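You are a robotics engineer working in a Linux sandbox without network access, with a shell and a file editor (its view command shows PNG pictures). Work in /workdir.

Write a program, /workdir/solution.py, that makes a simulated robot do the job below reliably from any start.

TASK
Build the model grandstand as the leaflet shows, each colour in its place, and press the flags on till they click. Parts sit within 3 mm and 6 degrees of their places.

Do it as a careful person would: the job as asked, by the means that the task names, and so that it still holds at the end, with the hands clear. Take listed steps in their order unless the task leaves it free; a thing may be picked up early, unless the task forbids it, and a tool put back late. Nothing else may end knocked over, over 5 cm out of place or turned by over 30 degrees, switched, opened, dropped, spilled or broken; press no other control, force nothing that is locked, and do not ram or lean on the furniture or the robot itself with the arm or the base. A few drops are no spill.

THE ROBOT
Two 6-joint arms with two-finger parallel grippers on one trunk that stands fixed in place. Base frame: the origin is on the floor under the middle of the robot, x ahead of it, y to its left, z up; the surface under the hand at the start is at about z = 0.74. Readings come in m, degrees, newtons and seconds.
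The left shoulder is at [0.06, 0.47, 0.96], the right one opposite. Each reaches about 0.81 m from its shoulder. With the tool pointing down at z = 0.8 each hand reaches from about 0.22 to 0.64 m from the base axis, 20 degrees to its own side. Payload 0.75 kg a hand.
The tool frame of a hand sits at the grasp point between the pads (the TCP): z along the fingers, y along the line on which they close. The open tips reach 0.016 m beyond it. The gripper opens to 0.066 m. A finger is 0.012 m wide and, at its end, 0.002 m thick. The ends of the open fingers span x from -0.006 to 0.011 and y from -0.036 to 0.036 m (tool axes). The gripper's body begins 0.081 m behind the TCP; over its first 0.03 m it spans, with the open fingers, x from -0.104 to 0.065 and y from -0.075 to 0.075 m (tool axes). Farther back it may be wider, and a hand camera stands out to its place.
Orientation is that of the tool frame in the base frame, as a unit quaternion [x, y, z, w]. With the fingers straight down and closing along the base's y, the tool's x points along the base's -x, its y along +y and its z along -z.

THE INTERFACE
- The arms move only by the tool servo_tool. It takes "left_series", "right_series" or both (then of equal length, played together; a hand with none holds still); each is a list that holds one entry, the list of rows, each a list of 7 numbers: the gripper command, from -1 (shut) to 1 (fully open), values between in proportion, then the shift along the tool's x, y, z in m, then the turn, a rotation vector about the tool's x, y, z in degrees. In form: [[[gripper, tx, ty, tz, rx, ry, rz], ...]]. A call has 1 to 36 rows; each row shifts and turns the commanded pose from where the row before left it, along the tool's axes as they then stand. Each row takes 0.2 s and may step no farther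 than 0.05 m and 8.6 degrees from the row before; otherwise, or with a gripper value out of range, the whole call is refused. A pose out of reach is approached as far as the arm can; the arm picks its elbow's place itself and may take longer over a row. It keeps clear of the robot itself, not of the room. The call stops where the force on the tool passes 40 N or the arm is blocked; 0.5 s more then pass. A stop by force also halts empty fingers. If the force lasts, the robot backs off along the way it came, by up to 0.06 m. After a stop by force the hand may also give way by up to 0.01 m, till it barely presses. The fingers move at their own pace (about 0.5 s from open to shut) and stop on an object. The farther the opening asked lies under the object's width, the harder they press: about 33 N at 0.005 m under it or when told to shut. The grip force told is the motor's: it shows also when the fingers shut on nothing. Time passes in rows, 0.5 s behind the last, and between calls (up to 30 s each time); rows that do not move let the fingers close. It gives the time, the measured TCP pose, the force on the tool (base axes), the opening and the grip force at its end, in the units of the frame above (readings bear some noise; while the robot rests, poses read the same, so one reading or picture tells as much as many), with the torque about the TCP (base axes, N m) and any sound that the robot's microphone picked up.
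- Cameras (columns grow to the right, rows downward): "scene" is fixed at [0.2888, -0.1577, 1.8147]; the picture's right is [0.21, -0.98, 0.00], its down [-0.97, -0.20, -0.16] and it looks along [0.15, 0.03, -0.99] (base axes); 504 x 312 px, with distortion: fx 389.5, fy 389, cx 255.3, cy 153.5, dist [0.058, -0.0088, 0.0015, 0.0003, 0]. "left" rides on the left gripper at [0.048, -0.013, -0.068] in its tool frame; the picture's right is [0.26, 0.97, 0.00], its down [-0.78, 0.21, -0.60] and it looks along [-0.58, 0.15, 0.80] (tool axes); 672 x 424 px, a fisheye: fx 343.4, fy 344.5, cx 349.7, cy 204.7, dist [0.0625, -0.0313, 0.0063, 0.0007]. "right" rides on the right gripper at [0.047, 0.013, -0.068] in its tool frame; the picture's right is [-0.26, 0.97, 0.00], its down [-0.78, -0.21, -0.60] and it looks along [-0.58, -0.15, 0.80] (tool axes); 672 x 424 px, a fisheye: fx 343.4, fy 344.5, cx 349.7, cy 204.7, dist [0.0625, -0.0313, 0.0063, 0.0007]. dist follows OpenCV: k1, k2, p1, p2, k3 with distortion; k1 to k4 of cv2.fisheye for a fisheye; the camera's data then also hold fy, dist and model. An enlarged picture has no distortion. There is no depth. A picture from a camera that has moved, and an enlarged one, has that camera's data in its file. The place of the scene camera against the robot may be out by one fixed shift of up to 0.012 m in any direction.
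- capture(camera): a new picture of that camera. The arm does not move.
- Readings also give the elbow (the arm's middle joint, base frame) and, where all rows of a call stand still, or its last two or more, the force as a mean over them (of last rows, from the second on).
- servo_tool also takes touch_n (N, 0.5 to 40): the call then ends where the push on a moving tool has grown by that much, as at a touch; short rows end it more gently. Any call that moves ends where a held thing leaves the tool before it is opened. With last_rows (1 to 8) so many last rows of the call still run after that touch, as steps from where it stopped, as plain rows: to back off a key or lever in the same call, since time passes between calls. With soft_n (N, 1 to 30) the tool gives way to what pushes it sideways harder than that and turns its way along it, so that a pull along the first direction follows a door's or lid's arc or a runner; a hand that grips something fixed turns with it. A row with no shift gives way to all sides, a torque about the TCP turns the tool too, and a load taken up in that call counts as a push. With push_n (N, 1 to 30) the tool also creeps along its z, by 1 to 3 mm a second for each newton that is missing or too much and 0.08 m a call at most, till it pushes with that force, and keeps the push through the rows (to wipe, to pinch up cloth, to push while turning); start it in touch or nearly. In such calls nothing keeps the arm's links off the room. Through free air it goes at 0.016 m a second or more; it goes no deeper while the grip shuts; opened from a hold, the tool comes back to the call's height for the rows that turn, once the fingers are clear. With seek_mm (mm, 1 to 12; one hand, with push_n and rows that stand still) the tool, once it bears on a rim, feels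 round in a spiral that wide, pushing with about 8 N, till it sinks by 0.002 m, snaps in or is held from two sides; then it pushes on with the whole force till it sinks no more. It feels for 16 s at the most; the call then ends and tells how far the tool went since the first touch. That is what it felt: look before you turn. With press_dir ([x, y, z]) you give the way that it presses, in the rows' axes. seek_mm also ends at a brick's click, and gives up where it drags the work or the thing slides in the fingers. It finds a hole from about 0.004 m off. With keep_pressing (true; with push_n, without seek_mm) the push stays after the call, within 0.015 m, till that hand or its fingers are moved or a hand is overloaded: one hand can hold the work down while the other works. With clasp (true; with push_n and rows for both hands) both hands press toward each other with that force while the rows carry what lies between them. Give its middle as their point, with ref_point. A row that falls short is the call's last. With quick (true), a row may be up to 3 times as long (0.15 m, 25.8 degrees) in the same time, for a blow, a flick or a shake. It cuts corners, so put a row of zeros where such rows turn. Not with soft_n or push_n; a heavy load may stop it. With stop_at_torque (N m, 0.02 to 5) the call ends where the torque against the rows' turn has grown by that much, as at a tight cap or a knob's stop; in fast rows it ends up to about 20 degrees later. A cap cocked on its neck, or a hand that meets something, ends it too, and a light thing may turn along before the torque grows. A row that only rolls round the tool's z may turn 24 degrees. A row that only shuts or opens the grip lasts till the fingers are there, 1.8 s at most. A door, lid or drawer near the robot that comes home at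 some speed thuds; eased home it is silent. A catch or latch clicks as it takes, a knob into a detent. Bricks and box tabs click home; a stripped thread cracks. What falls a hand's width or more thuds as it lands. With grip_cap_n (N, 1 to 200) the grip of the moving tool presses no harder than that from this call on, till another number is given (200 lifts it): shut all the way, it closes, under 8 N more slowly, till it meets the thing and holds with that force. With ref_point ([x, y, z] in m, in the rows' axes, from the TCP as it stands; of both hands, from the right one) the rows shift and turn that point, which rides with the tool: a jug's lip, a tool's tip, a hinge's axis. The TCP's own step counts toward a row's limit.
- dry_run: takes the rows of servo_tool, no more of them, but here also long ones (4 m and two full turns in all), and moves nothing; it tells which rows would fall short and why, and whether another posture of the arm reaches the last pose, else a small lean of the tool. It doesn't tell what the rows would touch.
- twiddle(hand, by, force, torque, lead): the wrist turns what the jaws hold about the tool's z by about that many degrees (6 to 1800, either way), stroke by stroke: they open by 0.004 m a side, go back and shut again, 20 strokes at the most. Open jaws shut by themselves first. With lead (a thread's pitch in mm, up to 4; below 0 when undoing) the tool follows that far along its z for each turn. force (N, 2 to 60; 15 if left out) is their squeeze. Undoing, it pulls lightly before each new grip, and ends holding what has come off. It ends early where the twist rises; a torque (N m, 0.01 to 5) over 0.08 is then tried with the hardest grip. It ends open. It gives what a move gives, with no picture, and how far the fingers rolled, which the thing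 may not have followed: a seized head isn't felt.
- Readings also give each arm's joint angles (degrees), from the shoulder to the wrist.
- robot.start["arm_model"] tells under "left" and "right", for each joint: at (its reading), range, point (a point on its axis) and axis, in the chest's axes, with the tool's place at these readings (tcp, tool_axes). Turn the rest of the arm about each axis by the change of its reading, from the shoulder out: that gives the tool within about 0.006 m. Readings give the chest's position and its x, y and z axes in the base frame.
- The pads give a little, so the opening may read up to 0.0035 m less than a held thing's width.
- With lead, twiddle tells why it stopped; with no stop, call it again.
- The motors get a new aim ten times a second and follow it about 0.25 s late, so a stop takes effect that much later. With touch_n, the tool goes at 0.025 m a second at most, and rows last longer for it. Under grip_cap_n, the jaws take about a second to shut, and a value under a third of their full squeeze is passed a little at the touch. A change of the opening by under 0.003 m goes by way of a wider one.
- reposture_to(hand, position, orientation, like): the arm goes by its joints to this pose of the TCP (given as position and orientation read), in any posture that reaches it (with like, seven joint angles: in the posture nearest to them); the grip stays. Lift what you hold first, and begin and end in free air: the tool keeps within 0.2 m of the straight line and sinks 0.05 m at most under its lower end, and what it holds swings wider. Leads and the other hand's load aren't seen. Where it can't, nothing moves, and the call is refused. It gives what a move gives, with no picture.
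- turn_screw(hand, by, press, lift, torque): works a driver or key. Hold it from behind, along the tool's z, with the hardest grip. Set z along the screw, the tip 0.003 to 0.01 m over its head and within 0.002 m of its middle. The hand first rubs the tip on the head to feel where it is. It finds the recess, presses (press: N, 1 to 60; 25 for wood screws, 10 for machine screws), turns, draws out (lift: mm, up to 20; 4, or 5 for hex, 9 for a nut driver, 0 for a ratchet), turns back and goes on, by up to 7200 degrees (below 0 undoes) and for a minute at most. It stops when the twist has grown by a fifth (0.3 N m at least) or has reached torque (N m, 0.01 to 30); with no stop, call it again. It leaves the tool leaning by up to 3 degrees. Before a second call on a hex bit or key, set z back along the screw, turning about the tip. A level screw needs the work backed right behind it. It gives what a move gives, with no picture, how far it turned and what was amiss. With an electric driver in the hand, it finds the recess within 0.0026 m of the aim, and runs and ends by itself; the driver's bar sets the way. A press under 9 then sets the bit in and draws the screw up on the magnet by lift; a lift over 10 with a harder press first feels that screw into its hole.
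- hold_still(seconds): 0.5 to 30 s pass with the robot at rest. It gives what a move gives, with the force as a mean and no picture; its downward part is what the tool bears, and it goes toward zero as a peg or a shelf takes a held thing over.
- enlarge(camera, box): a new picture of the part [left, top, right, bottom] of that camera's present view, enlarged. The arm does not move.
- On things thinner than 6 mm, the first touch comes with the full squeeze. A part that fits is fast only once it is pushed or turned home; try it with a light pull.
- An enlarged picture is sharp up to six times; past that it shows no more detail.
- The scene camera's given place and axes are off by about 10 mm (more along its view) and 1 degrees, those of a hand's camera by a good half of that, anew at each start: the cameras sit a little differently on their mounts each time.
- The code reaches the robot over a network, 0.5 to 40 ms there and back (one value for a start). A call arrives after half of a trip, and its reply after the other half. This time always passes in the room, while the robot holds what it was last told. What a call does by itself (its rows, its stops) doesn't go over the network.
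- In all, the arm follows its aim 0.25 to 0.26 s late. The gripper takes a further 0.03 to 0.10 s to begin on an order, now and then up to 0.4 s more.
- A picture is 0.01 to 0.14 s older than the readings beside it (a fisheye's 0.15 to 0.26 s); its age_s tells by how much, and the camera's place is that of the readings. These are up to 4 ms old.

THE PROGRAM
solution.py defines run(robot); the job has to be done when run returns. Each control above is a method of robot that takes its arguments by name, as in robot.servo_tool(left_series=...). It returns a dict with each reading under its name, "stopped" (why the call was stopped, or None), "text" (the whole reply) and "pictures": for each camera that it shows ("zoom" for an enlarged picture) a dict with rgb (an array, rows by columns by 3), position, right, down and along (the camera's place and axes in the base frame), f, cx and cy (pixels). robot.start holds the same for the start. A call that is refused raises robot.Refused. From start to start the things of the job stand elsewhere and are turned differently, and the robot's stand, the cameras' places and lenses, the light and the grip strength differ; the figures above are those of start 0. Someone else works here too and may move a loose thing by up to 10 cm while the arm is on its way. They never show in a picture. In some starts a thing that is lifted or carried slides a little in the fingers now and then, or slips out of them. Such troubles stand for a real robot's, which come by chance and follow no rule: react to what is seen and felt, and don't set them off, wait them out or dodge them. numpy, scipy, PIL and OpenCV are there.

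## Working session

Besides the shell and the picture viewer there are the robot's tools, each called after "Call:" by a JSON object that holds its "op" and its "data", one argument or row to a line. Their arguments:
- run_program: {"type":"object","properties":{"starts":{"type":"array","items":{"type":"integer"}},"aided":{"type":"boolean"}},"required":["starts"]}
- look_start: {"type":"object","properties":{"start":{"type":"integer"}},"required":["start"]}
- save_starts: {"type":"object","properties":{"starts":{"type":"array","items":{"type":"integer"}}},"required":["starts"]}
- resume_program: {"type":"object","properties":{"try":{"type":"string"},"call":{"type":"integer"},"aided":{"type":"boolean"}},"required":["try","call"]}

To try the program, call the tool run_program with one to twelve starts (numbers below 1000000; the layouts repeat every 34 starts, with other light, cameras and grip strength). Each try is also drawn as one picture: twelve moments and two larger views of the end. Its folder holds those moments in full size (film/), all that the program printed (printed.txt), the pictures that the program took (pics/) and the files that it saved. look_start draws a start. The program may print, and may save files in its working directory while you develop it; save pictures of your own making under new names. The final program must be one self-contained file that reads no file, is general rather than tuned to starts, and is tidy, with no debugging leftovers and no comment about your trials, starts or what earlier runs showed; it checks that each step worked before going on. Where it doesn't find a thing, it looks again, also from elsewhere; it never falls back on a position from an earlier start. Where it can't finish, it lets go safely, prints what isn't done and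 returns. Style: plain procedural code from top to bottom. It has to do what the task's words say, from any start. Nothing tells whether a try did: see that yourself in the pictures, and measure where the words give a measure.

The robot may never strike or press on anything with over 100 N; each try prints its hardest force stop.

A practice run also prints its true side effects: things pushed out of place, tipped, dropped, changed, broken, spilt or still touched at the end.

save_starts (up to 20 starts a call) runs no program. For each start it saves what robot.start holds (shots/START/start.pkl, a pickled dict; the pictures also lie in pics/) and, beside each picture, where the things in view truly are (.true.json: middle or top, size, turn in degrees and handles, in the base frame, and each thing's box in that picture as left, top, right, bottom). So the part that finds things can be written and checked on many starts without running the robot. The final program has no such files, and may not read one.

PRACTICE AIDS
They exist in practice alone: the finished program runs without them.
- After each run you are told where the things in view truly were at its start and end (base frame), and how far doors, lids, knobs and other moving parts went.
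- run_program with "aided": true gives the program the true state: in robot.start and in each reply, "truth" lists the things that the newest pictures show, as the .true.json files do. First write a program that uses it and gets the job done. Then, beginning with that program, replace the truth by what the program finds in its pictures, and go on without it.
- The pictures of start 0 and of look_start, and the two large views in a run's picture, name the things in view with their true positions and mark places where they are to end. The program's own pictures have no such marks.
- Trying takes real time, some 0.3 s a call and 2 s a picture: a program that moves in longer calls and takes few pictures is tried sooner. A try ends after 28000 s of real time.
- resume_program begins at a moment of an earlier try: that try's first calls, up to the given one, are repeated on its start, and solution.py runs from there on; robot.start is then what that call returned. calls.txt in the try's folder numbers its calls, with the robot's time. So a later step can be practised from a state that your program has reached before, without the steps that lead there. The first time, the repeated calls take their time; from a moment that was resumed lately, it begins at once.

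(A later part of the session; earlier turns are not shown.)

View /tmp/m.png

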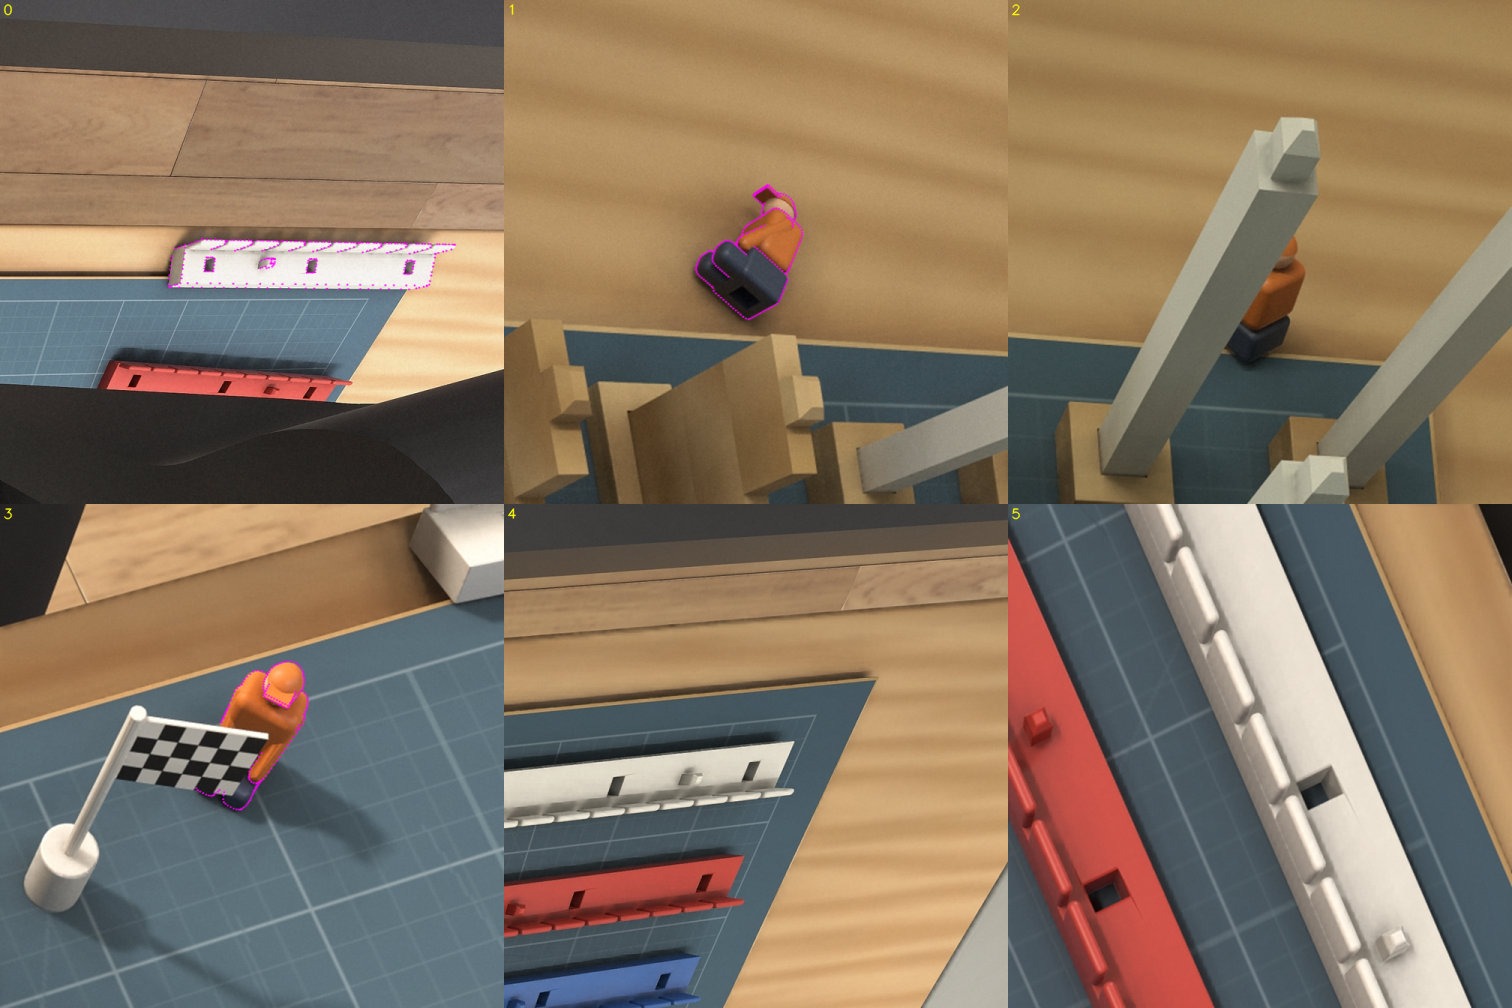

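```bash
cd /workdir && ls && wc -l src/*.py && cat mk.sh && ls dev && free -m && df -h /workdir | tail -1
```

```text
dev
mk.sh
mm.py
montage.py
old
pics
runs
shots
solution.py
src
start0
   274 src/a_geom.py
   180 src/b_fit.py
   108 src/c_arm.py
   179 src/d_parts.py
   298 src/e_world.py
   131 src/f_room.py
   105 src/g_move.py
   249 src/h_find.py
   193 src/h_hunt.py
   249 src/i_plan.py
   408 src/j_job.py
  2374 total
#!/bin/sh
# mk.sh            -> final file;  mk.sh dev [experiment] -> with logging
cd /workdir
if [ "$1" = dev ]; then cat src/*.py dev/z_log.py $2 > solution.py; else cat src/*.py > solution.py; fi
python -c "import ast;ast.parse(open('/workdir/solution.py').read())" && wc -l solution.py
basem.py
calib.py
cols.py
e1.py
e2.py
e3.py
e4.py
e5.py
e6.py
e7.py
e8.py
env.py
fing2.py
fingm.py
hunt.py
kin0.py
lg.sh
lib0.py
mkdrop.py
partm.py
plot.py
pp.py
resume.py
sm.sh
sub.py
t_blob.py
t_blob2.py
t_fp.py
t_hunt.py
t_pin.py
t_plate.py
t_rows.py
t_show.py
tools.py
v.py
x1.py
x2.py
x3.py
x_drop.py
x_move.py
x_resume.py
z_log.py
               total        used        free      shared  buff/cache   available
Mem:            3984         365        2141          13        1726        3619
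Swap:              0           0           0
/dev/vda        252G   13G   69G  16% /
```

```bash
cd /workdir && cat src/j_job.py
```

```text
# ---------------------------------------------------------------- taking and leaving parts

def about_pad(part, shift_mm, turn_deg):
    """The covariance of a held part's twist, from standard deviations at the pads, in the tool's axes."""
    return spread_about(inv(part["local"]) @ pose(PAD), shift_mm, turn_deg)


def middle_of(part):
    return moved(place(part), part["shape"]["middle"])


def shows_paint(world, pic, part):
    """Whether the part's paint shows where the part is believed to be, as far as that place can be seen."""
    _, camera, blockers = view_of(world, pic, part)
    own = [s for s, paint in zip(part["shape"]["bulk"], part["shape"]["paints"]) if paint == "own"]
    points = moved(place(part), np.concatenate([s["middle"] + k * (s["corners"] - s["middle"]) for s in own for k in (0.3, 0.6)]))
    uv = to_pixels(pic, moved(inv(camera), points))
    uv = uv[in_picture(pic, uv, 2) & ~shaded(blockers, camera[:3, 3], points, 1 * MM)]
    return len(uv) < 5 or (paint_maps(tints(sample(smooth(pic), uv[None])), pic["camera"], [part["paint"]]) > 0).mean() > 0.25


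def inspect(world, arms, part, doubt, point=None, half=None):
    """Measures the kit, the part's support and the part in new pictures by the arms' cameras.
    Gives whether the part is there, or None where too little of its place shows."""
    pics = [take_picture(world, arm, point, half) for arm in arms]
    for pic in pics:
        observe_kit(world, pic)
    if part["support"] is not world["plate"] and part["support"]["built"]:
        observe(world, part["support"], pics)
    score = observe(world, part, pics, doubt)
    if score is not None:
        return bool(score > 0.62 or score > 0.42 and any(shows_paint(world, pic, part) for pic in pics))


def check_load(world, arms, part, point, half):
    """Measures how the part sits in the fingers, even if it has slid far."""
    for doubt in (about_pad(part, 4, 8), about_pad(part, (7, 1, 7), (6, 25, 6))):
        if part["clicked"] or inspect(world, arms, part, doubt, point, half) is not False:
            return
    need(False, f"the {part['name']} has shifted in the fingers")


def stand_off(world, arm, T):
    """The nearest pose above or behind a tool pose that leaves room for the errors of a long move."""
    steps = np.array(list(itertools.product((0, 0.015, 0.03), (0, 0.01, 0.02, 0.035, 0.05))))
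    Ts = np.array([raised(T @ pose((0, 0, -back)), height) for back, height in steps])
    room = clearance(arm_clouds(arm, Ts, arm["width"], arm["held"]), surroundings(world, arm, arm["held"]))
    return Ts[np.argmax(room.clip(None, 0.014) - steps @ (0.1, 0.05) - (joints_for(arm, Ts)[1] < 0))]


def opening(world, T, grasp, width):
    """How wide the fingers may open round a grasp at the tool pose T: the wider the better, if nothing is near."""
    Ts = np.array([T @ pose((0, 0, -share * grasp["back"])) for share in (0, 0.3, 0.6, 1)])
    near = [s for s in obstacles(world) + [s for arm in world["arms"] if arm["held"] for s in gripper_solids(place(arm["hand"]), arm["width"])]
            if norm(s["middle"] - T[:3, 3]) < s["radius"] + 0.12]
    widths = np.minimum(width + 2 * np.array([GAP, 6 * MM, 8 * MM, 10 * MM]), OPEN)
    room = np.array([clearance(hand_clouds(np.tile(Ts, (4, 1, 1)), widths.repeat(4)), [s]).reshape(4, 4).min(1) for s in near])
    return widths[(room > np.minimum(room[:, :1] - 0.3 * MM, 7 * MM)).all(0)].max()


def let_go(world, arm, T=None):
    """Takes the load off the arm, keeping the pads where the tool pose T puts them, opens the fingers a little
    and draws them back."""
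    part, grasp = arm["held"], arm["grasp"]
    drive(world, arm, place(arm["hand"])[None], False)
    if T is not None:
        settle(world, arm, T, 0.6, 5)
    arm["held"] = None
    if arm["grip"] == -1:
        set_fingers(world, arm, opening(world, place(arm["hand"]), grasp, max(grasp["width"], arm["width"])))
    if part and part["parent"] is arm["hand"]:
        attach(world, part, world["kit"])
    arm["grasp"] = None
    slide(world, arm, place(arm["hand"]) @ pose((0, 0, -grasp["back"])), 0.006)


def take(world, arm, part, grasp):
    """Grips a part that lies, stands or is held out by the other hand, and brings it clear."""
    other, shape, G = other_arm(world, arm), part["shape"], grasp["G"]
    wide = opening(world, place(part) @ G, grasp, grasp["width"])
    behind, doubt = G @ pose((0, 0, -grasp["back"])), spread_about(pose(shape["middle"]), 3, 4)
    part["tried"] = G

    def expect(condition, trouble):
        if not condition and not other["held"]:
            lose(world, part)
        need(condition, trouble)

    if not other["held"]:
        go_home(world, other)
    if wide > arm["width"] and clearance(hand_clouds(place(arm["hand"])[None], wide), obstacles(world))[0] < 4 * MM:
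        go_home(world, arm)
    set_fingers(world, arm, wide)
    travel(world, arm, stand_off(world, arm, place(part) @ behind))
    there = inspect(world, [arm], part, doubt)
    if shape["frail"]:
        there = inspect(world, [arm], part, doubt, middle_of(part), 0.04)
    expect(there is not False, f"the {part['name']} is no longer where it was")
    arm["grasp"] = grasp
    slide(world, arm, place(part) @ behind)
    settle(world, arm, place(part) @ behind, 1.5, 4)
    slide(world, arm, place(part) @ G @ pose((0, 0, -1 * MM)), 0.006)
    inspect(world, [arm], part, None, moved(place(arm["hand"]), PAD), 0.045)
    settle(world, arm, place(part) @ G, 0.7, 1.2)
    off = twist_of(inv(G @ pose(PAD)) @ inv(place(part)) @ place(arm["hand"]) @ pose(PAD))
    need(norm(off[:3]) < 3 * MM, f"the fingers don't get to the {part['name']}")
    set_fingers(world, arm, 0.0)
    expect(0.6 * grasp["narrow"] - 1 * MM < arm["width"] < grasp["width"] + 4 * MM, f"the fingers missed the {part['name']}")
    if arm["width"] + 1.5 * MM < (grasp["width"] + grasp["narrow"]) / 2:
        G = grasp["square"]
    arm["held"] = part
    part["local"] = inv(G @ pose(PAD) @ from_twist(off * (1, 0, 1, 0.5, 1, 0)) @ pose(-PAD))
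    assume(world, part, arm["hand"], part["local"], about_pad(part, (1, 0.4, 1), (1.5, 2.5, 1)))
    if other["held"]:
        let_go(world, other)
        go_home(world, other)
    else:
        slide(world, arm, raised(place(arm["hand"]), lift_of(part) + 4 * MM), 0.006, False)
    check_load(world, [arm], part, middle_of(part), 0.02 + 1.1 * shape["radius"])


def carry(world, arm, T):
    """Takes the held part to a pose, or a little off it where room is scarce."""
    go_home(world, other_arm(world, arm))
    travel(world, arm, stand_off(world, arm, T @ inv(arm["held"]["local"])))
    loosen(world, arm["held"], about_pad(arm["held"], 0.3, 0.5))


def set_down(world, arm, spot):
    """Rests the held part on a clear spot."""
    part = arm["held"]
    local = inv(place(world["kit"])) @ spot
    carry(world, arm, raised(spot, 20 * MM))
    for height, step in ((5 * MM, 0.005), (-2 * MM, 0.002)):
        inspect(world, [arm], part, about_pad(part, 4, 8))
        slide(world, arm, raised(place(world["kit"]) @ local, height) @ inv(part["local"]), step, height > 0)
    let_go(world, arm)
    assume(world, part, world["kit"], local, spread_about(poses(local[:3, :3].T, part["shape"]["middle"]), (2, 2, 0.5), (1, 1, 2)))


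def put_aside(world, arm):
    """Lets the held part go just above the mat, in whatever way brings it lowest."""
    part, kit, solids = arm["held"], place(world["kit"]), obstacles(world, arm["held"])
    R = np.concatenate([about(2, np.arange(0, 360, 45.0)) @ about(1, 180.0 - tilt) @ about(2, roll)
                        for tilt in (0, 30, 55) for roll in (0.0, 90.0, 180.0, 270.0)])
    Ts = (poses(R, moved(kit, MAT_SPOTS[::3])[:, None]) @ pose(-moved(part["local"], part["shape"]["middle"]))).reshape(-1, 4, 4)
    Ts = Ts[joints_for(arm, raised(Ts, 0.03))[1] > 8]
    lowest = np.min([cloud[..., 2].min(1) - pad for cloud, pad in arm_clouds(arm, Ts, arm["width"], part)], 0)
    heights = kit[2, 3] + (MAT + 3) * MM - lowest
    Ts = raised(Ts, heights)
    room = clearance(arm_clouds(arm, Ts, OPEN, part), standing(world, solids))
    T = Ts[np.argmin(heights - room + (joints_for(arm, Ts)[1] < 3) + 0.01 * Ts[:, 2, 2])]
    carry(world, arm, raised(T, 20 * MM) @ part["local"])
    slide(world, arm, T, 0.004, False)
    let_go(world, arm)
    lose(world, part)


# ---------------------------------------------------------------- putting parts in

def off_goal(part, goal):
    """By how much each of the part's feet lies off its place, and by how many degrees it is turned."""
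    feet, T = part["shape"]["feet"], inv(place(part["support"])) @ place(part)
    return moved(T, feet) - moved(goal, feet), norm(turn_of(inv(goal) @ T))


def sits_right(part, goal):
    """Whether a part is down in its place and, while that can well be mended, also doesn't lean."""
    off, turn = off_goal(part, goal)
    lean = norm(moved(inv(goal) @ inv(place(part["support"])) @ place(part), UP * part["shape"]["middle"]) - off.mean(0) - UP * part["shape"]["middle"])
    upright = lean < 1.6 * MM or part["steps"] > 4
    return np.abs(off[:, 2]).max() < 1.9 * MM and np.linalg.norm(off, axis=1).max() < 2.6 * MM and turn < 5 and upright


def confirm(world, arms, part, goal):
    """Whether a part sits in its place, as the arms' cameras see it or else from other sides."""
    shape, sights = part["shape"], []
    for _ in range(3):
        if sights or not arms:
            assume(world, part, part["support"], goal, SNUG)
            points = moved(place(part), shape["skin"][thinned(np.arange(len(shape["skin"])), 30)[0]])
            arms = [arm for arm in world["arms"] if go_and_see(world, arm, points, 0.14 + shape["radius"], (35, 20, 55), [], sights)]
        loosen(world, part, spread(1, 1.5))
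        there = inspect(world, arms, part, spread(3, 6), middle_of(part), 0.03 + 0.8 * shape["radius"])
        if there and sits_right(part, goal):
            return True
        sights += [unit(middle_of(part) - place(arm["camera"])[:3, 3]) for arm in arms]
    attach(world, part, world["kit"])
    if not there or np.linalg.norm(off_goal(part, goal)[0], axis=1).max() > 2.6 * MM:
        lose(world, part)
    return False


def put_in(world, arm, spot):
    """Lines the held part up over a place, with the other camera looking on from the side, and puts it in."""
    part, helper = arm["held"], other_arm(world, arm)
    shape, sink, support = part["shape"], part["shape"]["sink"], part["support"]
    goal = inv(place(support)) @ spot

    def over(height, aside=(0, 0)):
        return place(support) @ pose((*aside, height)) @ goal

    def lower(*stops, step=0.0015, free=False):
        Ts = [place(arm["hand"])] + [within_reach(arm, over(*stop) @ inv(part["local"]), over(*stop)[:3, 3]) for stop in stops]
        drive(world, arm, np.concatenate([line(A, B, step) for A, B in zip(Ts, Ts[1:])]), free)
        if not free:
            loosen(world, arm["hand"], spread(0.7, 0.2))
            loosen(world, part, about_pad(part, 0.5, 1))
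            loosen(world, world["plate"], CREEP)

    def measure():
        check_load(world, watchers, part, moved(over(sink), (0, 0, 0.008)), 0.03 + 0.8 * shape["radius"])
        return off_goal(part, goal)

    def enters():
        lower((sink + 11 * MM, (-2 * MM, 0)), step=0.005, free=True)
        lower((sink + 7 * MM, (-2 * MM, 0)), (sink + 3.5 * MM,), free=True)
        off, turn = measure()
        if np.abs(off[:, :2]).max() > 1.2 * MM or turn > 2.5:
            lower((sink + 2.5 * MM,), free=True)
        aside = np.zeros(2)
        for depth in np.array([4.5, 5.5, 6, 6.5]) * MM:
            lower((sink + 0.5 * MM, aside), (sink - depth, aside))
            off, turn = measure()
            if off[:, 2].max() < sink - 2.6 * MM and turn < 6:
                return True
            aside = np.clip(aside - 0.6 * off[:, :2].mean(0), -2 * MM, 2 * MM)
        return False

    def goes_home():
        heights = []
        for press in np.array([2, 4, 7, 10, 13]) * MM:
            lower((-press,), step=0.002)
            heights.append(measure()[0][:, 2].max())
            stuck = len(heights) > 2 and heights[-1] > heights[-3] - 0.5 * MM
            if part["clicked"] if part["clicks"] else heights[-1] < (3 if stuck else 0.8) * MM:
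                return True
        return heights[-1] < 3 * MM

    carry(world, arm, over(lift_of(part)))
    points = np.concatenate([moved(over(height), shape["feet"]) for height in (sink + 1 * MM, sink + 12 * MM)])
    lowered = [s for height in (0, sink) for s in arm_solids(world, arm, over(height) @ inv(part["local"]))]
    sight = unit(points.mean(0) - moved(over(sink) @ inv(part["local"]), arm["camera"]["local"][:3, 3]))
    watchers = [arm] + [helper] * go_and_see(world, helper, points, 0.14 + 0.8 * shape["radius"], (30, 20, 42, 55), lowered, [sight])
    check_load(world, watchers, part, middle_of(part), 0.02 + 1.1 * shape["radius"])
    for last in (False, True):
        if enters() and goes_home() or part["clicked"]:
            break
        lower((lift_of(part),), step=0.005)
        need(not last, f"the {part['name']} doesn't go in")
    let_go(world, arm, over(0) @ inv(part["local"]) if part["shape"]["hold"][0, 2] > 0.05 else None)
    need(confirm(world, watchers, part, goal) or part["clicked"], f"the {part['name']} doesn't sit right")
    part.update(known=True, built=miss(goal, part["goal"], np.zeros((1, 3))) < 1 * MM)
    assume(world, part, support, part["goal"] if part["built"] else goal, SNUG)


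def review(world):
    """Looks the model over from the front; a part that no longer sits in its place is to be built again."""
    built = [part for part in world["parts"] if part["built"] and not part["clicked"]]
    points = moved(place(world["plate"]), np.array(list(itertools.product((-50, -20, 20), (-100, -40, 40, 100), (25, 70)))) * MM)
    low = world["parts"][-1]["support"]["built"]
    arms = [arm for arm in world["arms"] if go_and_see(world, arm, points, 0.26, (25, 15, 35) if low else (50, 35, 65))]
    pics = [take_picture(world, arm, points.mean(0), 0.14) for arm in arms]
    for pic in pics:
        observe_kit(world, pic)
    scores = [observe(world, part, pics, spread(3, 6)) for part in built]
    for part, score in zip(built, scores):
        if score is not None and (score < 0.45 or not sits_right(part, part["goal"])):
            part["built"] = confirm(world, [], part, part["goal"])


# ---------------------------------------------------------------- the job

def swap(part, twin):
    """Lets two equal parts change roles."""
    for key in ("local", "parent", "slot", "known", "hints", "tried", "failed"):
        part[key], twin[key] = twin[key], part[key]


def first_plan(world, part):
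    """The plan for a part. Unless it is in a hand or on the plate, an equal one takes its turn if that is much easier."""
    if not part["known"]:
        find_again(world, part)
    step = plan(world, part, 7)
    if part["parent"] is world["kit"] and ground(world, moved(part["local"], part["shape"]["middle"])) < -5 * MM:
        for twin in world["parts"]:
            equal = twin is not part and twin["shape"] is part["shape"] and twin["paint"] == part["paint"]
            if equal and twin["known"] and not twin["built"] and step["cost"] > 9:
                swap(part, twin)
                other = plan(world, part, 7)
                if other["cost"] < step["cost"] - 2:
                    step = other
                else:
                    swap(part, twin)
    return step


def in_the_way(world, part):
    """A loose part that keeps the hands from another and can be laid aside, with the plan for that."""
    def without(parts, *gone):
        return [each for each in parts if all(each is not one for one in gone)]

    def helps(gone):
        return np.isfinite(plan(dict(world, parts=without(world["parts"], *gone)), part, 7)["cost"])

    near = sorted((each for each in without(world["parts"], part) if each["known"] and not each["built"]),
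                  key=lambda each: np.linalg.norm(moved(place(each), each["shape"]["skin"]) - middle_of(part), axis=1).min())[:5]
    if helps(gone := near):
        for each in near[::-1]:
            gone = without(gone, each) if helps(without(gone, each)) else gone
        for each in gone + without(near, *gone):
            step = plan(world, each, 0, ["rest"])
            if np.isfinite(step["cost"]):
                return each, step
    lose(world, part)
    part["steps"] += 3
    need(False, f"no hand can bring the {part['name']} to its place")


def next_step(world, part):
    """Does what comes next to get the part into its place."""
    for arm in world["arms"]:
        if arm["held"] and (arm["held"] is not part or sum(G is arm["grasp"]["G"] for G in part["failed"]) > 1):
            put_aside(world, arm)
    step, kinds = first_plan(world, part), KINDS
    if np.isinf(step["cost"]) and part["parent"] is world["kit"]:
        (part, step), kinds = in_the_way(world, part), ["rest"]
    need(np.isfinite(step["cost"]), f"no hand can move the {part['name']} on")
    arm = step["arm"]
    if not arm["held"]:
        take(world, arm, part, step["grasp"])
        anew = plan(world, part, 12 if step["kind"] == "build" else 0, kinds)
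        if np.isfinite(anew["cost"]):
            step = anew
        need(step is anew or miss(part["local"], inv(step["grasp"]["G"]), part["shape"]["corners"]) < 4 * MM,
             f"the {part['name']} sits badly in the fingers")
    if step["kind"] == "hand":
        carry(world, arm, step["spot"])
        take(world, step["taker"], part, step["regrasp"])
    elif step["kind"] == "rest":
        set_down(world, arm, step["spot"])
    else:
        put_in(world, arm, step["spot"])


def recover(world):
    """After a mishap: notes what the hands have lost, and draws the empty ones back."""
    for arm in world["arms"]:
        part, arm["held"] = arm["held"], None
        if part and arm["width"] > 1 * MM:
            send(world, arm, [], 2)
        if part and part["parent"] is arm["hand"]:
            if arm["width"] > 1 * MM:
                arm["held"] = part
            else:
                lose(world, part)
    for arm in world["arms"]:
        if arm["grasp"] and not arm["held"]:
            let_go(world, arm)


def attempt(world, action, *arguments):
    """Does an action and, if it goes wrong, says so and gets the hands free. Gives whether it went well."""
    for round_number in range(3):
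        try:
            if round_number:
                recover(world)
            else:
                action(world, *arguments)
            return round_number == 0
        except (RuntimeError, ValueError, IndexError, world["robot"].Refused) as trouble:
            print(trouble)
    return False


def next_part(world):
    """The first part, in the leaflet's order, that can be built now. One that has failed often waits for the rest."""
    ready = [part for part in world["parts"] if not part["built"] and part["steps"] < 16 and all(each["built"] for each in part["after"])]
    return min(ready, key=lambda part: part["steps"] // 8, default=None)


def build(world):
    """Builds part after part. A grasp that ended badly is noted, so that another is tried. The model is looked
    over before the roof goes on, and at the end."""
    roof = world["parts"][-1]["support"]
    while part := next_part(world):
        part["steps"] += 1
        if not attempt(world, next_step, part):
            part["failed"].append(part["tried"])
        if part["built"] and any(next_part(world) is each for each in (roof, None)):
            attempt(world, review)


def run(robot):
    world = make_world(robot)
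    if attempt(world, get_bearings) or attempt(world, get_bearings):
        attempt(world, survey, world["parts"])
        build(world)
    for arm in world["arms"]:
        if arm["held"]:
            attempt(world, put_aside, arm)
    for arm in world["arms"]:
        attempt(world, go_home, arm)
    for part in world["parts"]:
        if not part["built"] or part["clicks"] and not part["clicked"]:
            print(f"not done: the {part['name']} " + ("didn't click" if part["built"] else "is not in its place"))
```

```bash
cd /workdir && cat src/h_hunt.py && cat dev/z_log.py
```

```text
# ---------------------------------------------------------------- finding a part that has fallen

def evidence(view, solids, part):
    """What a picture has to say about a missing part, at a quarter of its size: the distance to the known solids,
    and how much each pixel looks like the part's own and other paint where these wouldn't show anyway."""
    pic, camera, _ = view
    rgb = cv2.resize(smooth(pic), None, fx=0.25, fy=0.25, interpolation=cv2.INTER_AREA)
    uv = np.moveaxis(np.indices(rgb.shape[:2])[::-1], 0, -1) * 4 + 1.5
    far, which = first_hits(solids, camera[:3, 3], to_rays(pic, uv).reshape(-1, 3) @ camera[:3, :3].T, 1 * MM)
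    expected = np.array([str(s["paint"]) for s in solids] + ["any"])[which].reshape(rgb.shape[:2])
    maps = paint_maps(tints(rgb), pic["camera"], paints_of(part))
    for k, paint in enumerate(paints_of(part)):
        maps[..., k] = np.where(np.isin(expected, (paint, "any", "None")), maps[..., k].clip(None, 0), maps[..., k])
    return dict(view=view, far=far.reshape(rgb.shape[:2]), maps=maps)


def rating(part, evidences, Ts, blur, edges, worst=-1.0):
    """How well each of many poses of the part explains the paints in the pictures and, with some weight, their edges.
    A wrong paint counts no less than `worst`."""
    shape, total = part["shape"], np.zeros(len(Ts))
    points, normals, owners = shape["scatter"]
    other = np.array([paint != "own" for paint in shape["paints"]], int)[owners]
    ids = thinned(np.arange(len(shape["at"])), 200)[0]
    for each in evidences:
        pic, camera, _ = each["view"]
        M, scale = (inv(camera) @ Ts).astype(np.float32), pic["f"] / norm(moved(inv(camera), Ts[0, :3, 3]))
        eyes = -np.einsum("nji,nj->ni", M[:, :3, :3], M[:, :3, 3])

        def projected(at):
            P = swept(M, at.astype(np.float32))
            uv = to_pixels(pic, P)
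            u, v = np.moveaxis(np.clip(uv / 4, 0, np.array(each["far"].shape[::-1]) - 1).astype(int), -1, 0)
            return uv, u, v, in_picture(pic, uv, 2) & (np.sqrt(np.einsum("nij,nij->ni", P, P)) < each["far"][v, u] + 5 * MM)

        def facing(at, normal):
            return (eyes @ normal.T - np.sum(at * normal, 1)) / np.linalg.norm(eyes, axis=1, keepdims=True)

        _, u, v, shows = projected(points)
        maps = cv2.GaussianBlur(each["maps"].clip(worst), (0, 0), blur * scale / 4)
        total += 4 * np.mean(maps[v, u, other] * shows * facing(points, normals).clip(0), 1)
        if edges:
            at, level = shape["at"][ids], int(np.clip(np.log2(blur * scale / 1.5), 0, 3))
            uv, _, _, shows = projected(at)
            f1, f2 = facing(at, shape["n1"][ids]), facing(at, shape["n2"][ids])
            shows &= ((f1 > 0) != (f2 > 0)) | (shape["crease"][ids] & (np.minimum(f1, f2) > 0.12))
            along = to_pixels(pic, swept(M, (at + 2 * MM * shape["way"][ids]).astype(np.float32))) - uv
            way = np.round(np.arctan2(along[..., 0], -along[..., 1]) / np.pi * WAYS).astype(int) % WAYS
            maps = edge_maps(pic, level)
            u, v = np.moveaxis(np.clip(uv / 2 ** level + 0.5, 0, np.array(maps.shape[:0:-1]) - 1).astype(int), -1, 0)
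            total += edges * 2 * ((maps[way, v, u] / 255 - 0.3) * shows) @ shape["length"][ids] / shape["length"][ids].sum()
    return total / len(evidences)


def tumbled(part, solids, centre, reach, count):
    """Random poses in which the part may have come to lie on the solids, with its middle within reach of a centre."""
    shape, step = part["shape"], 3 * MM
    size = int((reach + shape["radius"]) / step) + 2
    eye = centre + 100 * UP
    grid = centre + np.dstack([np.moveaxis(np.indices((2 * size + 1,) * 2) - size, 0, -1) * step, np.zeros((2 * size + 1,) * 2)])
    heights = eye[2] - first_hits(solids, eye, unit(grid.reshape(-1, 3) - eye), -1.5 * MM)[0].reshape(grid.shape[:2]) + 1.5 * MM
    rests = np.array([rest[:3, :3] for rest in shape["rests"]] + [np.eye(3)])
    lean = RANDOM.normal(size=(count, 3)) * RANDOM.choice([0.02, 0.2, 0.6], (count, 1))
    R = Rotation.from_rotvec(lean).as_matrix() @ about(2, RANDOM.uniform(0, 360, count)) @ rests[RANDOM.integers(len(rests), size=count)]
    Ts = poses(R, np.c_[RANDOM.uniform(-reach, reach, (count, 2)), np.zeros(count)]) @ pose(-shape["middle"])
    skin = swept(Ts.astype(np.float32), shape["skin"][thinned(np.arange(len(shape["skin"])), 80)[0]].astype(np.float32))
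    i, j = np.moveaxis(np.round(skin[..., :2] / step).astype(int) + size, -1, 0)
    Ts[:, :3, 3] += np.c_[np.tile(centre[:2], (count, 1)), (heights[i, j].clip(TABLE_TOP) - skin[..., 2]).max(1)]
    return Ts


def likeliest(part, evidences, solids, centre, reach):
    """Distinct poses near a centre that explain the pictures well, best first: the best of many random ones,
    each improved by random steps."""
    shape = part["shape"]
    middle, coarse = pose(shape["middle"]), 1.5 * MM + shape["radius"] / 25
    for span in (reach, 0.25 * shape["radius"] + 3 * MM):
        Ts = tumbled(part, solids, centre, span, 12000)
        merit = np.concatenate([rating(part, evidences, some_Ts, coarse + span / 60, 0, -0.03) for some_Ts in np.split(Ts, 6)])
        Ts, kept = Ts[np.argsort(-merit)[:1500]], []
        while len(Ts) and len(kept) < 16:
            kept.append(Ts[0])
            Ts = Ts[np.linalg.norm(swept(Ts, shape["corners"]) - moved(Ts[0], shape["corners"]), axis=2).max(1) > 0.6 * shape["radius"]]
        Ts = np.array(kept)
        for size in np.geomspace(2 * coarse, 0.6 * MM, 12):
            steps = RANDOM.normal(size=(len(Ts) * 70, 6)) * size * RANDOM.uniform(0.1, 1.2, (len(Ts) * 70, 1))
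            steps[::70] = 0
            steps = poses(Rotation.from_rotvec(steps[:, 3:] / shape["levers"]).as_matrix(), steps[:, :3])
            Ts = (Ts @ middle)[:, None] @ steps.reshape(-1, 70, 4, 4) @ inv(middle)
            merit = rating(part, evidences, Ts.reshape(-1, 4, 4), 0.7 * size, 1, -0.25).reshape(-1, 70)
            Ts, merit = Ts[np.arange(len(Ts)), merit.argmax(1)], merit.max(1)
        Ts = Ts[np.argsort(-merit)]
        centre = moved(Ts[0], shape["middle"])
    return Ts


def fit_in_all(part, views, T):
    """Fits the part to several views in turn."""
    cov, results = spread_about(pose(part["shape"]["middle"]), 2, np.degrees(2.5 * MM / part["shape"]["levers"])), []
    for view in views * 2:
        results.append(fit(view, part["shape"], T, cov + spread(0.4, 0.2), spread(1e-3, 1e-3) if len(results) >= len(views) else None))
        T, cov = results[-1]["pose"], results[-1]["cov"]
    shown = [result for result in results[len(views):] if result["count"] >= 40]
    return dict(pose=T, explains=sum(explained(view, part["shape"], T) for view in views),
                score=np.median([result["score"] for result in shown]) if len(shown) > 1 else 0.0)


def best_fit(part, evidences, solids, centre, reach):
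    """The pose of the part, its last one or one near a centre, that explains the pictures best, with how well
    its edges and paints fit."""
    Ts = [place(part), *likeliest(part, evidences, solids, centre, reach)[:6]]
    fits = [fit_in_all(part, [each["view"] for each in evidences], T) for T in Ts]
    painted = rating(part, evidences, np.array([result["pose"] for result in fits]), 1 * MM, 0)
    most = max([result["explains"] for result in fits] + [50])
    best = np.argmax([result["explains"] / most for result in fits] + painted)
    return dict(fits[best], painted=painted[best])


def hunt(world, part, centre):
    """Looks from several sides for a part that lies, in any way, not far from a point. Gives whether it was found."""
    kit, radius, seen, sights = world["kit"], part["shape"]["radius"], [], []
    centre, reach = np.r_[centre[:2], place(kit)[2, 3]], 0.11
    for slopes in ((70, 85, 55), (50, 65, 38), (60, 45, 80), (45, 60, 35)):
        arms = sorted(world["arms"], key=lambda arm: norm(arm["shoulder"] - centre))
        points = centre + np.array(list(itertools.product((-1, 0, 1), (-1, 0, 1), (0.1,)))) * (0.5 * reach + 0.4 * radius)
        arm = next((arm for arm in arms if go_and_see(world, arm, points, 0.13 + 1.1 * reach + 0.6 * radius, slopes, [], sights)), None)
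        if arm is None:
            continue
        look(world, arm)
        pic = take_picture(world, arm, centre, reach + radius)
        observe_kit(world, pic)
        view, solids = view_of(world, pic, part), obstacles(world, part)
        sights.append(unit(centre - view[1][:3, 3]))
        hands = [s for each in world["arms"] for s in gripper_solids(place(each["hand"]), each["width"])[:8 if each is arm else None]]
        seen.append((evidence(view, solids + hands, part), inv(place(kit)) @ view[1]))
        evidences = [dict(each, view=(each["view"][0], place(kit) @ camera, each["view"][2])) for each, camera in seen]
        if len(seen) < 2:
            continue
        best = best_fit(part, evidences, solids, centre, reach)
        if best["score"] > 0.78 - 0.065 * len(seen) and best["painted"] > -0.25:
            assume(world, part, kit, inv(place(kit)) @ best["pose"], spread_about(pose(part["shape"]["middle"]), 1, 1.5))
            part["known"] = True
            return True
    return False


def lose(world, part):
    """Notes that a part is no longer where it was believed to be."""
    attach(world, part, world["kit"])
    part.update(known=False, built=False, hints=[moved(part["local"], part["shape"]["middle"])])


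def print_is_up(world, part):
    """Whether a board's print, which stands in its upper half, shows where its believed pose puts that half."""
    shape, T = part["shape"], place(part)
    arm = next((arm for arm in world["arms"] if go_and_see(world, arm, moved(T, shape["corners"]), 0.17, (50, 75, 25), [], T[:3, 1:3].T)), None)
    need(arm is not None, f"the print of the {part['name']} is not to be seen")
    pic = take_picture(world, arm, moved(T, shape["middle"]), 0.07)
    observe(world, part, [pic])
    face = shape["middle"] + np.sign(moved(inv(place(part)), place(arm["camera"])[:3, 3])) * (2 * MM, 0, 0)
    tint, shows, _ = from_above(view_of(world, pic, part), place(part) @ pose(face, (0, -90, 0)), (0.011, 0.03), 0.5 * MM)
    ink = (np.abs(tint - np.median(tint, (0, 1))).sum(-1) * shows).mean(1)
    return ink @ np.linspace(-1, 1, len(ink)) > 0


def turn_right_way(world, part, before):
    """A panel's outline is the same in four poses: takes the one that fits its print and is turned least from before."""
    middle = pose(part["shape"]["middle"])
    Ts = [middle @ pose(turn=turn) @ inv(middle) for turn in ((0, 0, 0), (0, 0, 180), (180, 0, 0), (0, 180, 0))]
    if "board" in part["name"]:
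        Ts = Ts[:2] if print_is_up(world, part) else Ts[2:]
    T = min(part["local"] @ Ts, key=lambda T: norm(turn_of(inv(before) @ T)))
    assume(world, part, world["kit"], T, spread_about(middle, 1, 1.5))


def find_again(world, part):
    """Hunts for a part wherever there is a hint of it, and looks over the whole table for it."""
    before = part["local"]
    for arm in world["arms"]:
        go_home(world, arm)
    for last in (False, True):
        for _ in range(3):
            if part["hints"] and not part["known"]:
                hint = part["hints"][0]
                part["hints"] = [other for other in part["hints"] if norm(other - hint) > 0.06]
                hunt(world, part, moved(place(world["kit"]), hint))
        if not part["known"] and not last:
            survey(world, [part])
    part["steps"] += 0 if part["known"] else 3
    need(part["known"], f"the {part['name']} is not to be seen")
    if len(part["shape"]["solids"]) == 1:
        turn_right_way(world, part, before)


# ======== development logging
import pickle, time, traceback, os
_print = print
np.set_printoptions(precision=2, suppress=True, linewidth=200)
DEV = dict(calls=0, obs=[], moves=[], out=None, t=0.0, world=None, t0=time.process_time())


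def log(*a):
    _print('%4d %6.1f' % (DEV['calls'], DEV['t']), *a, file=DEV['out'], flush=True)


def tw(T):
    return twist_of(T) * np.r_[[1000] * 3, [57.3] * 3]


class Cap(Exception):
    pass


class Spy:
    def __init__(self, robot):
        self.robot, self.start = robot, robot.start
        self.Refused = robot.Refused

    def __getattr__(self, name):
        def call(**k):
            if DEV['calls'] > DEV.get('cap', 1350):
                raise Cap()
            r = getattr(self.robot, name)(**k)
            DEV['calls'] += 1
            DEV['t'] = r.get('t', DEV['t']) or DEV['t']
            for p in (r.get('pictures') or {}).values():
                p['index'] = DEV['calls']
            if name == 'servo_tool':
                n = [x for x in k if x.endswith('series')][0][:-7]
                DEV['moves'].append((DEV['calls'], n, len(k[n + '_series'][0]), r[n + '_position'], r[n + '_ft_force'], r[n + '_width'], r['text']))
                words = [l for l in r['text'].split('\n') if not l.startswith(('left_', 'right_', 't:', 'chest')) and 'allow a turn' not in l]
                if r['stopped'] or any(w in r['text'] for w in ('heard', 'short')):
                    log('REPLY', n, r['stopped'], ' | '.join(words)[:300])
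            return r
        return call


def state(world, full=False):
    keys = ('local', 'known', 'built', 'errors', 'lag', 'lag doubt', 'grip', 'width', 'joints', 'reading', 'command', 'white', 'gain', 'clicked', 'steps', 'goal', 'astray')
    idx = lambda t: None if t is None else [t is o for o in world['things']].index(True)
    out = [dict({k: (t[k].copy() if k == 'lag doubt' else t[k]) for k in keys if k in t and (full or k != 'gain')}, parent=idx(t['parent']), **({'held': idx(t['held'])} if 'held' in t else {})) for t in world['things']]
    return out, world['cov'].astype(np.float64 if full else np.float32) if full else None


def restore(world, st):
    for t, s in zip(world['things'], st[0]):
        t.update(s)
        for k in ('parent', 'held'):
            if k in s:
                t[k] = None if s[k] is None else world['things'][s[k]]
    if st[1] is not None:
        world['cov'] = st[1].astype(float)


def wrap(name, after=None, before=None):
    f = globals()[name]

    def g(*a, **k):
        if before: before(*a, **k)
        r = f(*a, **k)
        if after: after(r, *a, **k)
        return r
    globals()[name] = g


def _match(r, world, thing, pic, around=None):
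    d = tw(inv(place(thing)) @ r['pose'])
    log('  fit', pic.get('index'), 'LR'[pic['camera'] is world['arms'][1]['camera']], thing['name'], 'score %.2f n %d strain %.1f' % (r['score'], r['count'], r['strain']), 'd', d, 'sd', np.sqrt(np.diag(r['cov'])) * np.r_[[1000] * 3, [57.3] * 3])
    DEV['obs'].append(dict(index=pic.get('index'), arm=int(pic['camera'] is world['arms'][1]['camera']), thing=thing['name'], pose=r['pose'], prior=r['prior'], score=r['score'], state=state(world)))


def _pic(r, world, arm, *a, **k):
    DEV['obs'].append(dict(index=r.get('index'), arm=int(arm is world['arms'][1]), thing=None, state=state(world, DEV.get('full'))))


def _pin(r, world, pic, part, spot, reach):
    log('pin', pic['index'], part['name'], r, np.round(spot * 1000), tw(part['local']) if r else '')
    DEV['obs'].append(dict(index=pic['index'], pin=part['name'], spot=spot, ok=r, thing=None, state=state(world)))


wrap('match', _match)
wrap('take_picture', _pic)
wrap('pin_down', _pin)
wrap('make_world', lambda r, robot: DEV.update(world=r))
wrap('observe_fingers', lambda r, world, arm, pic: log('fingers', arm['name'], r, arm['camera']['local'][:3, 3] * 1000))
_run = globals().get('run')


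def finish():
    pickle.dump(DEV.get('drives'), open('drives.pkl', 'wb'))
    pickle.dump((DEV['obs'], DEV['moves'], state(DEV['world'], True), {k: v for k, v in DEV['start'].items()}), open('data.pkl', 'wb'))
    log('cpu %.0f' % (time.process_time() - DEV['t0']))


def run(robot):
    DEV['out'] = open('log.txt', 'w'); DEV['full'] = True
    DEV['start'] = {k: ({c: {a: b for a, b in p.items()} for c, p in v.items()} if k == 'pictures' else v) for k, v in robot.start.items()}
    try:
        globals().get('experiment', _run)(Spy(robot))
    except Exception:
        _print(traceback.format_exc()[-200:])
        log(traceback.format_exc())
    finish()


def _step(r, world, part, good, kinds=None):
    if 'grasp' not in r:
        return log('PLAN', part['name'], 'NONE')
    g = r['grasp']
    z = (place(part) @ g['G'])[:3, 2]
    log('PLAN', part['name'], r['arm']['name'], '%.1f' % r['cost'], 'pad', moved(g['G'], PAD) * 1000, 'w %.1f' % (g['width'] * 1000), 'tilt %d az %d' % (np.degrees(np.arccos(-z[2])), np.degrees(np.arctan2(z[1], z[0]))), r['kind'], '' if r['kind'] == 'build' else np.round(tw(r['spot'])), 'SLANT' if g['width'] != g['narrow'] else '')


def _off(r, part, goal):
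    log('   off', part['name'], tw(inv(goal) @ inv(place(part['support'])) @ place(part)))


def _drive(r, world, arm, Ts, free=True):
    DEV.setdefault('drives', []).append(dict(call=DEV['calls'], arm=arm['name'], q0=DEV['q0'], path=readings_for(arm, Ts), cmd=joints_for(arm, arm['command'])[0], q=arm['joints'], lag=DEV['lag0'], free=free, held=arm['held'] and arm['held']['name'], F=r[arm['name'] + '_ft_force'], M=r[arm['name'] + '_ft_torque']))
    log('   drive', arm['name'][0], len(Ts), 'free' if free else 'CONTACT', 'miss', (place(arm['hand'])[:3, 3] - Ts[-1][:3, 3]) * 1000, '%.2f' % norm(turn_of(inv(Ts[-1]) @ place(arm['hand']))), 'F', np.array(r[arm['name'] + '_ft_force']), 'w %.1f' % (arm['width'] * 1000))


def snap(world, part):
    DEV['obs'].append(dict(index=DEV['calls'], step=part['name'], thing=None, pin=None, state=state(world, True), grasps=[a.get('grasp') for a in world['arms']]))
    log('STEP', part['name'])


wrap('plan', _step)
wrap('off_goal', _off)
wrap('drive', _drive, lambda world, arm, *a, **k: DEV.update(q0=arm['joints'], lag0=arm['lag']))
wrap('next_step', None, snap)
wrap('set_fingers', lambda r, world, arm, width: log('   fingers', arm['name'][0], '%.1f -> %.1f' % (width * 1000, arm['width'] * 1000)))
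wrap('shows_paint', lambda r, world, pic, part: r or log('   NO PAINT', part['name']))
wrap('need', None, lambda c, t: c or log('TROUBLE', t))
wrap('hunt', lambda r, world, part, c: log('HUNT', part['name'], r, tw(part['local']) if r else ''), lambda world, part, c: log('hunting', part['name'], c * 1000))
wrap('review', None, lambda world: log('REVIEW'))
wrap('put_aside', None, lambda world, arm: log('ASIDE'))
wrap('confirm', lambda r, world, arms, part, goal: r or log('NOT CONFIRMED', part['name']))


def print(*a, **k):
    if a and isinstance(a[0], Exception) and not isinstance(a[0], RuntimeError):
        log('BUG', traceback.format_exc())
    key = str(a[0])[:90]
    if key not in DEV.setdefault('said', []):
        DEV['said'].append(key)
        _print(key)
```

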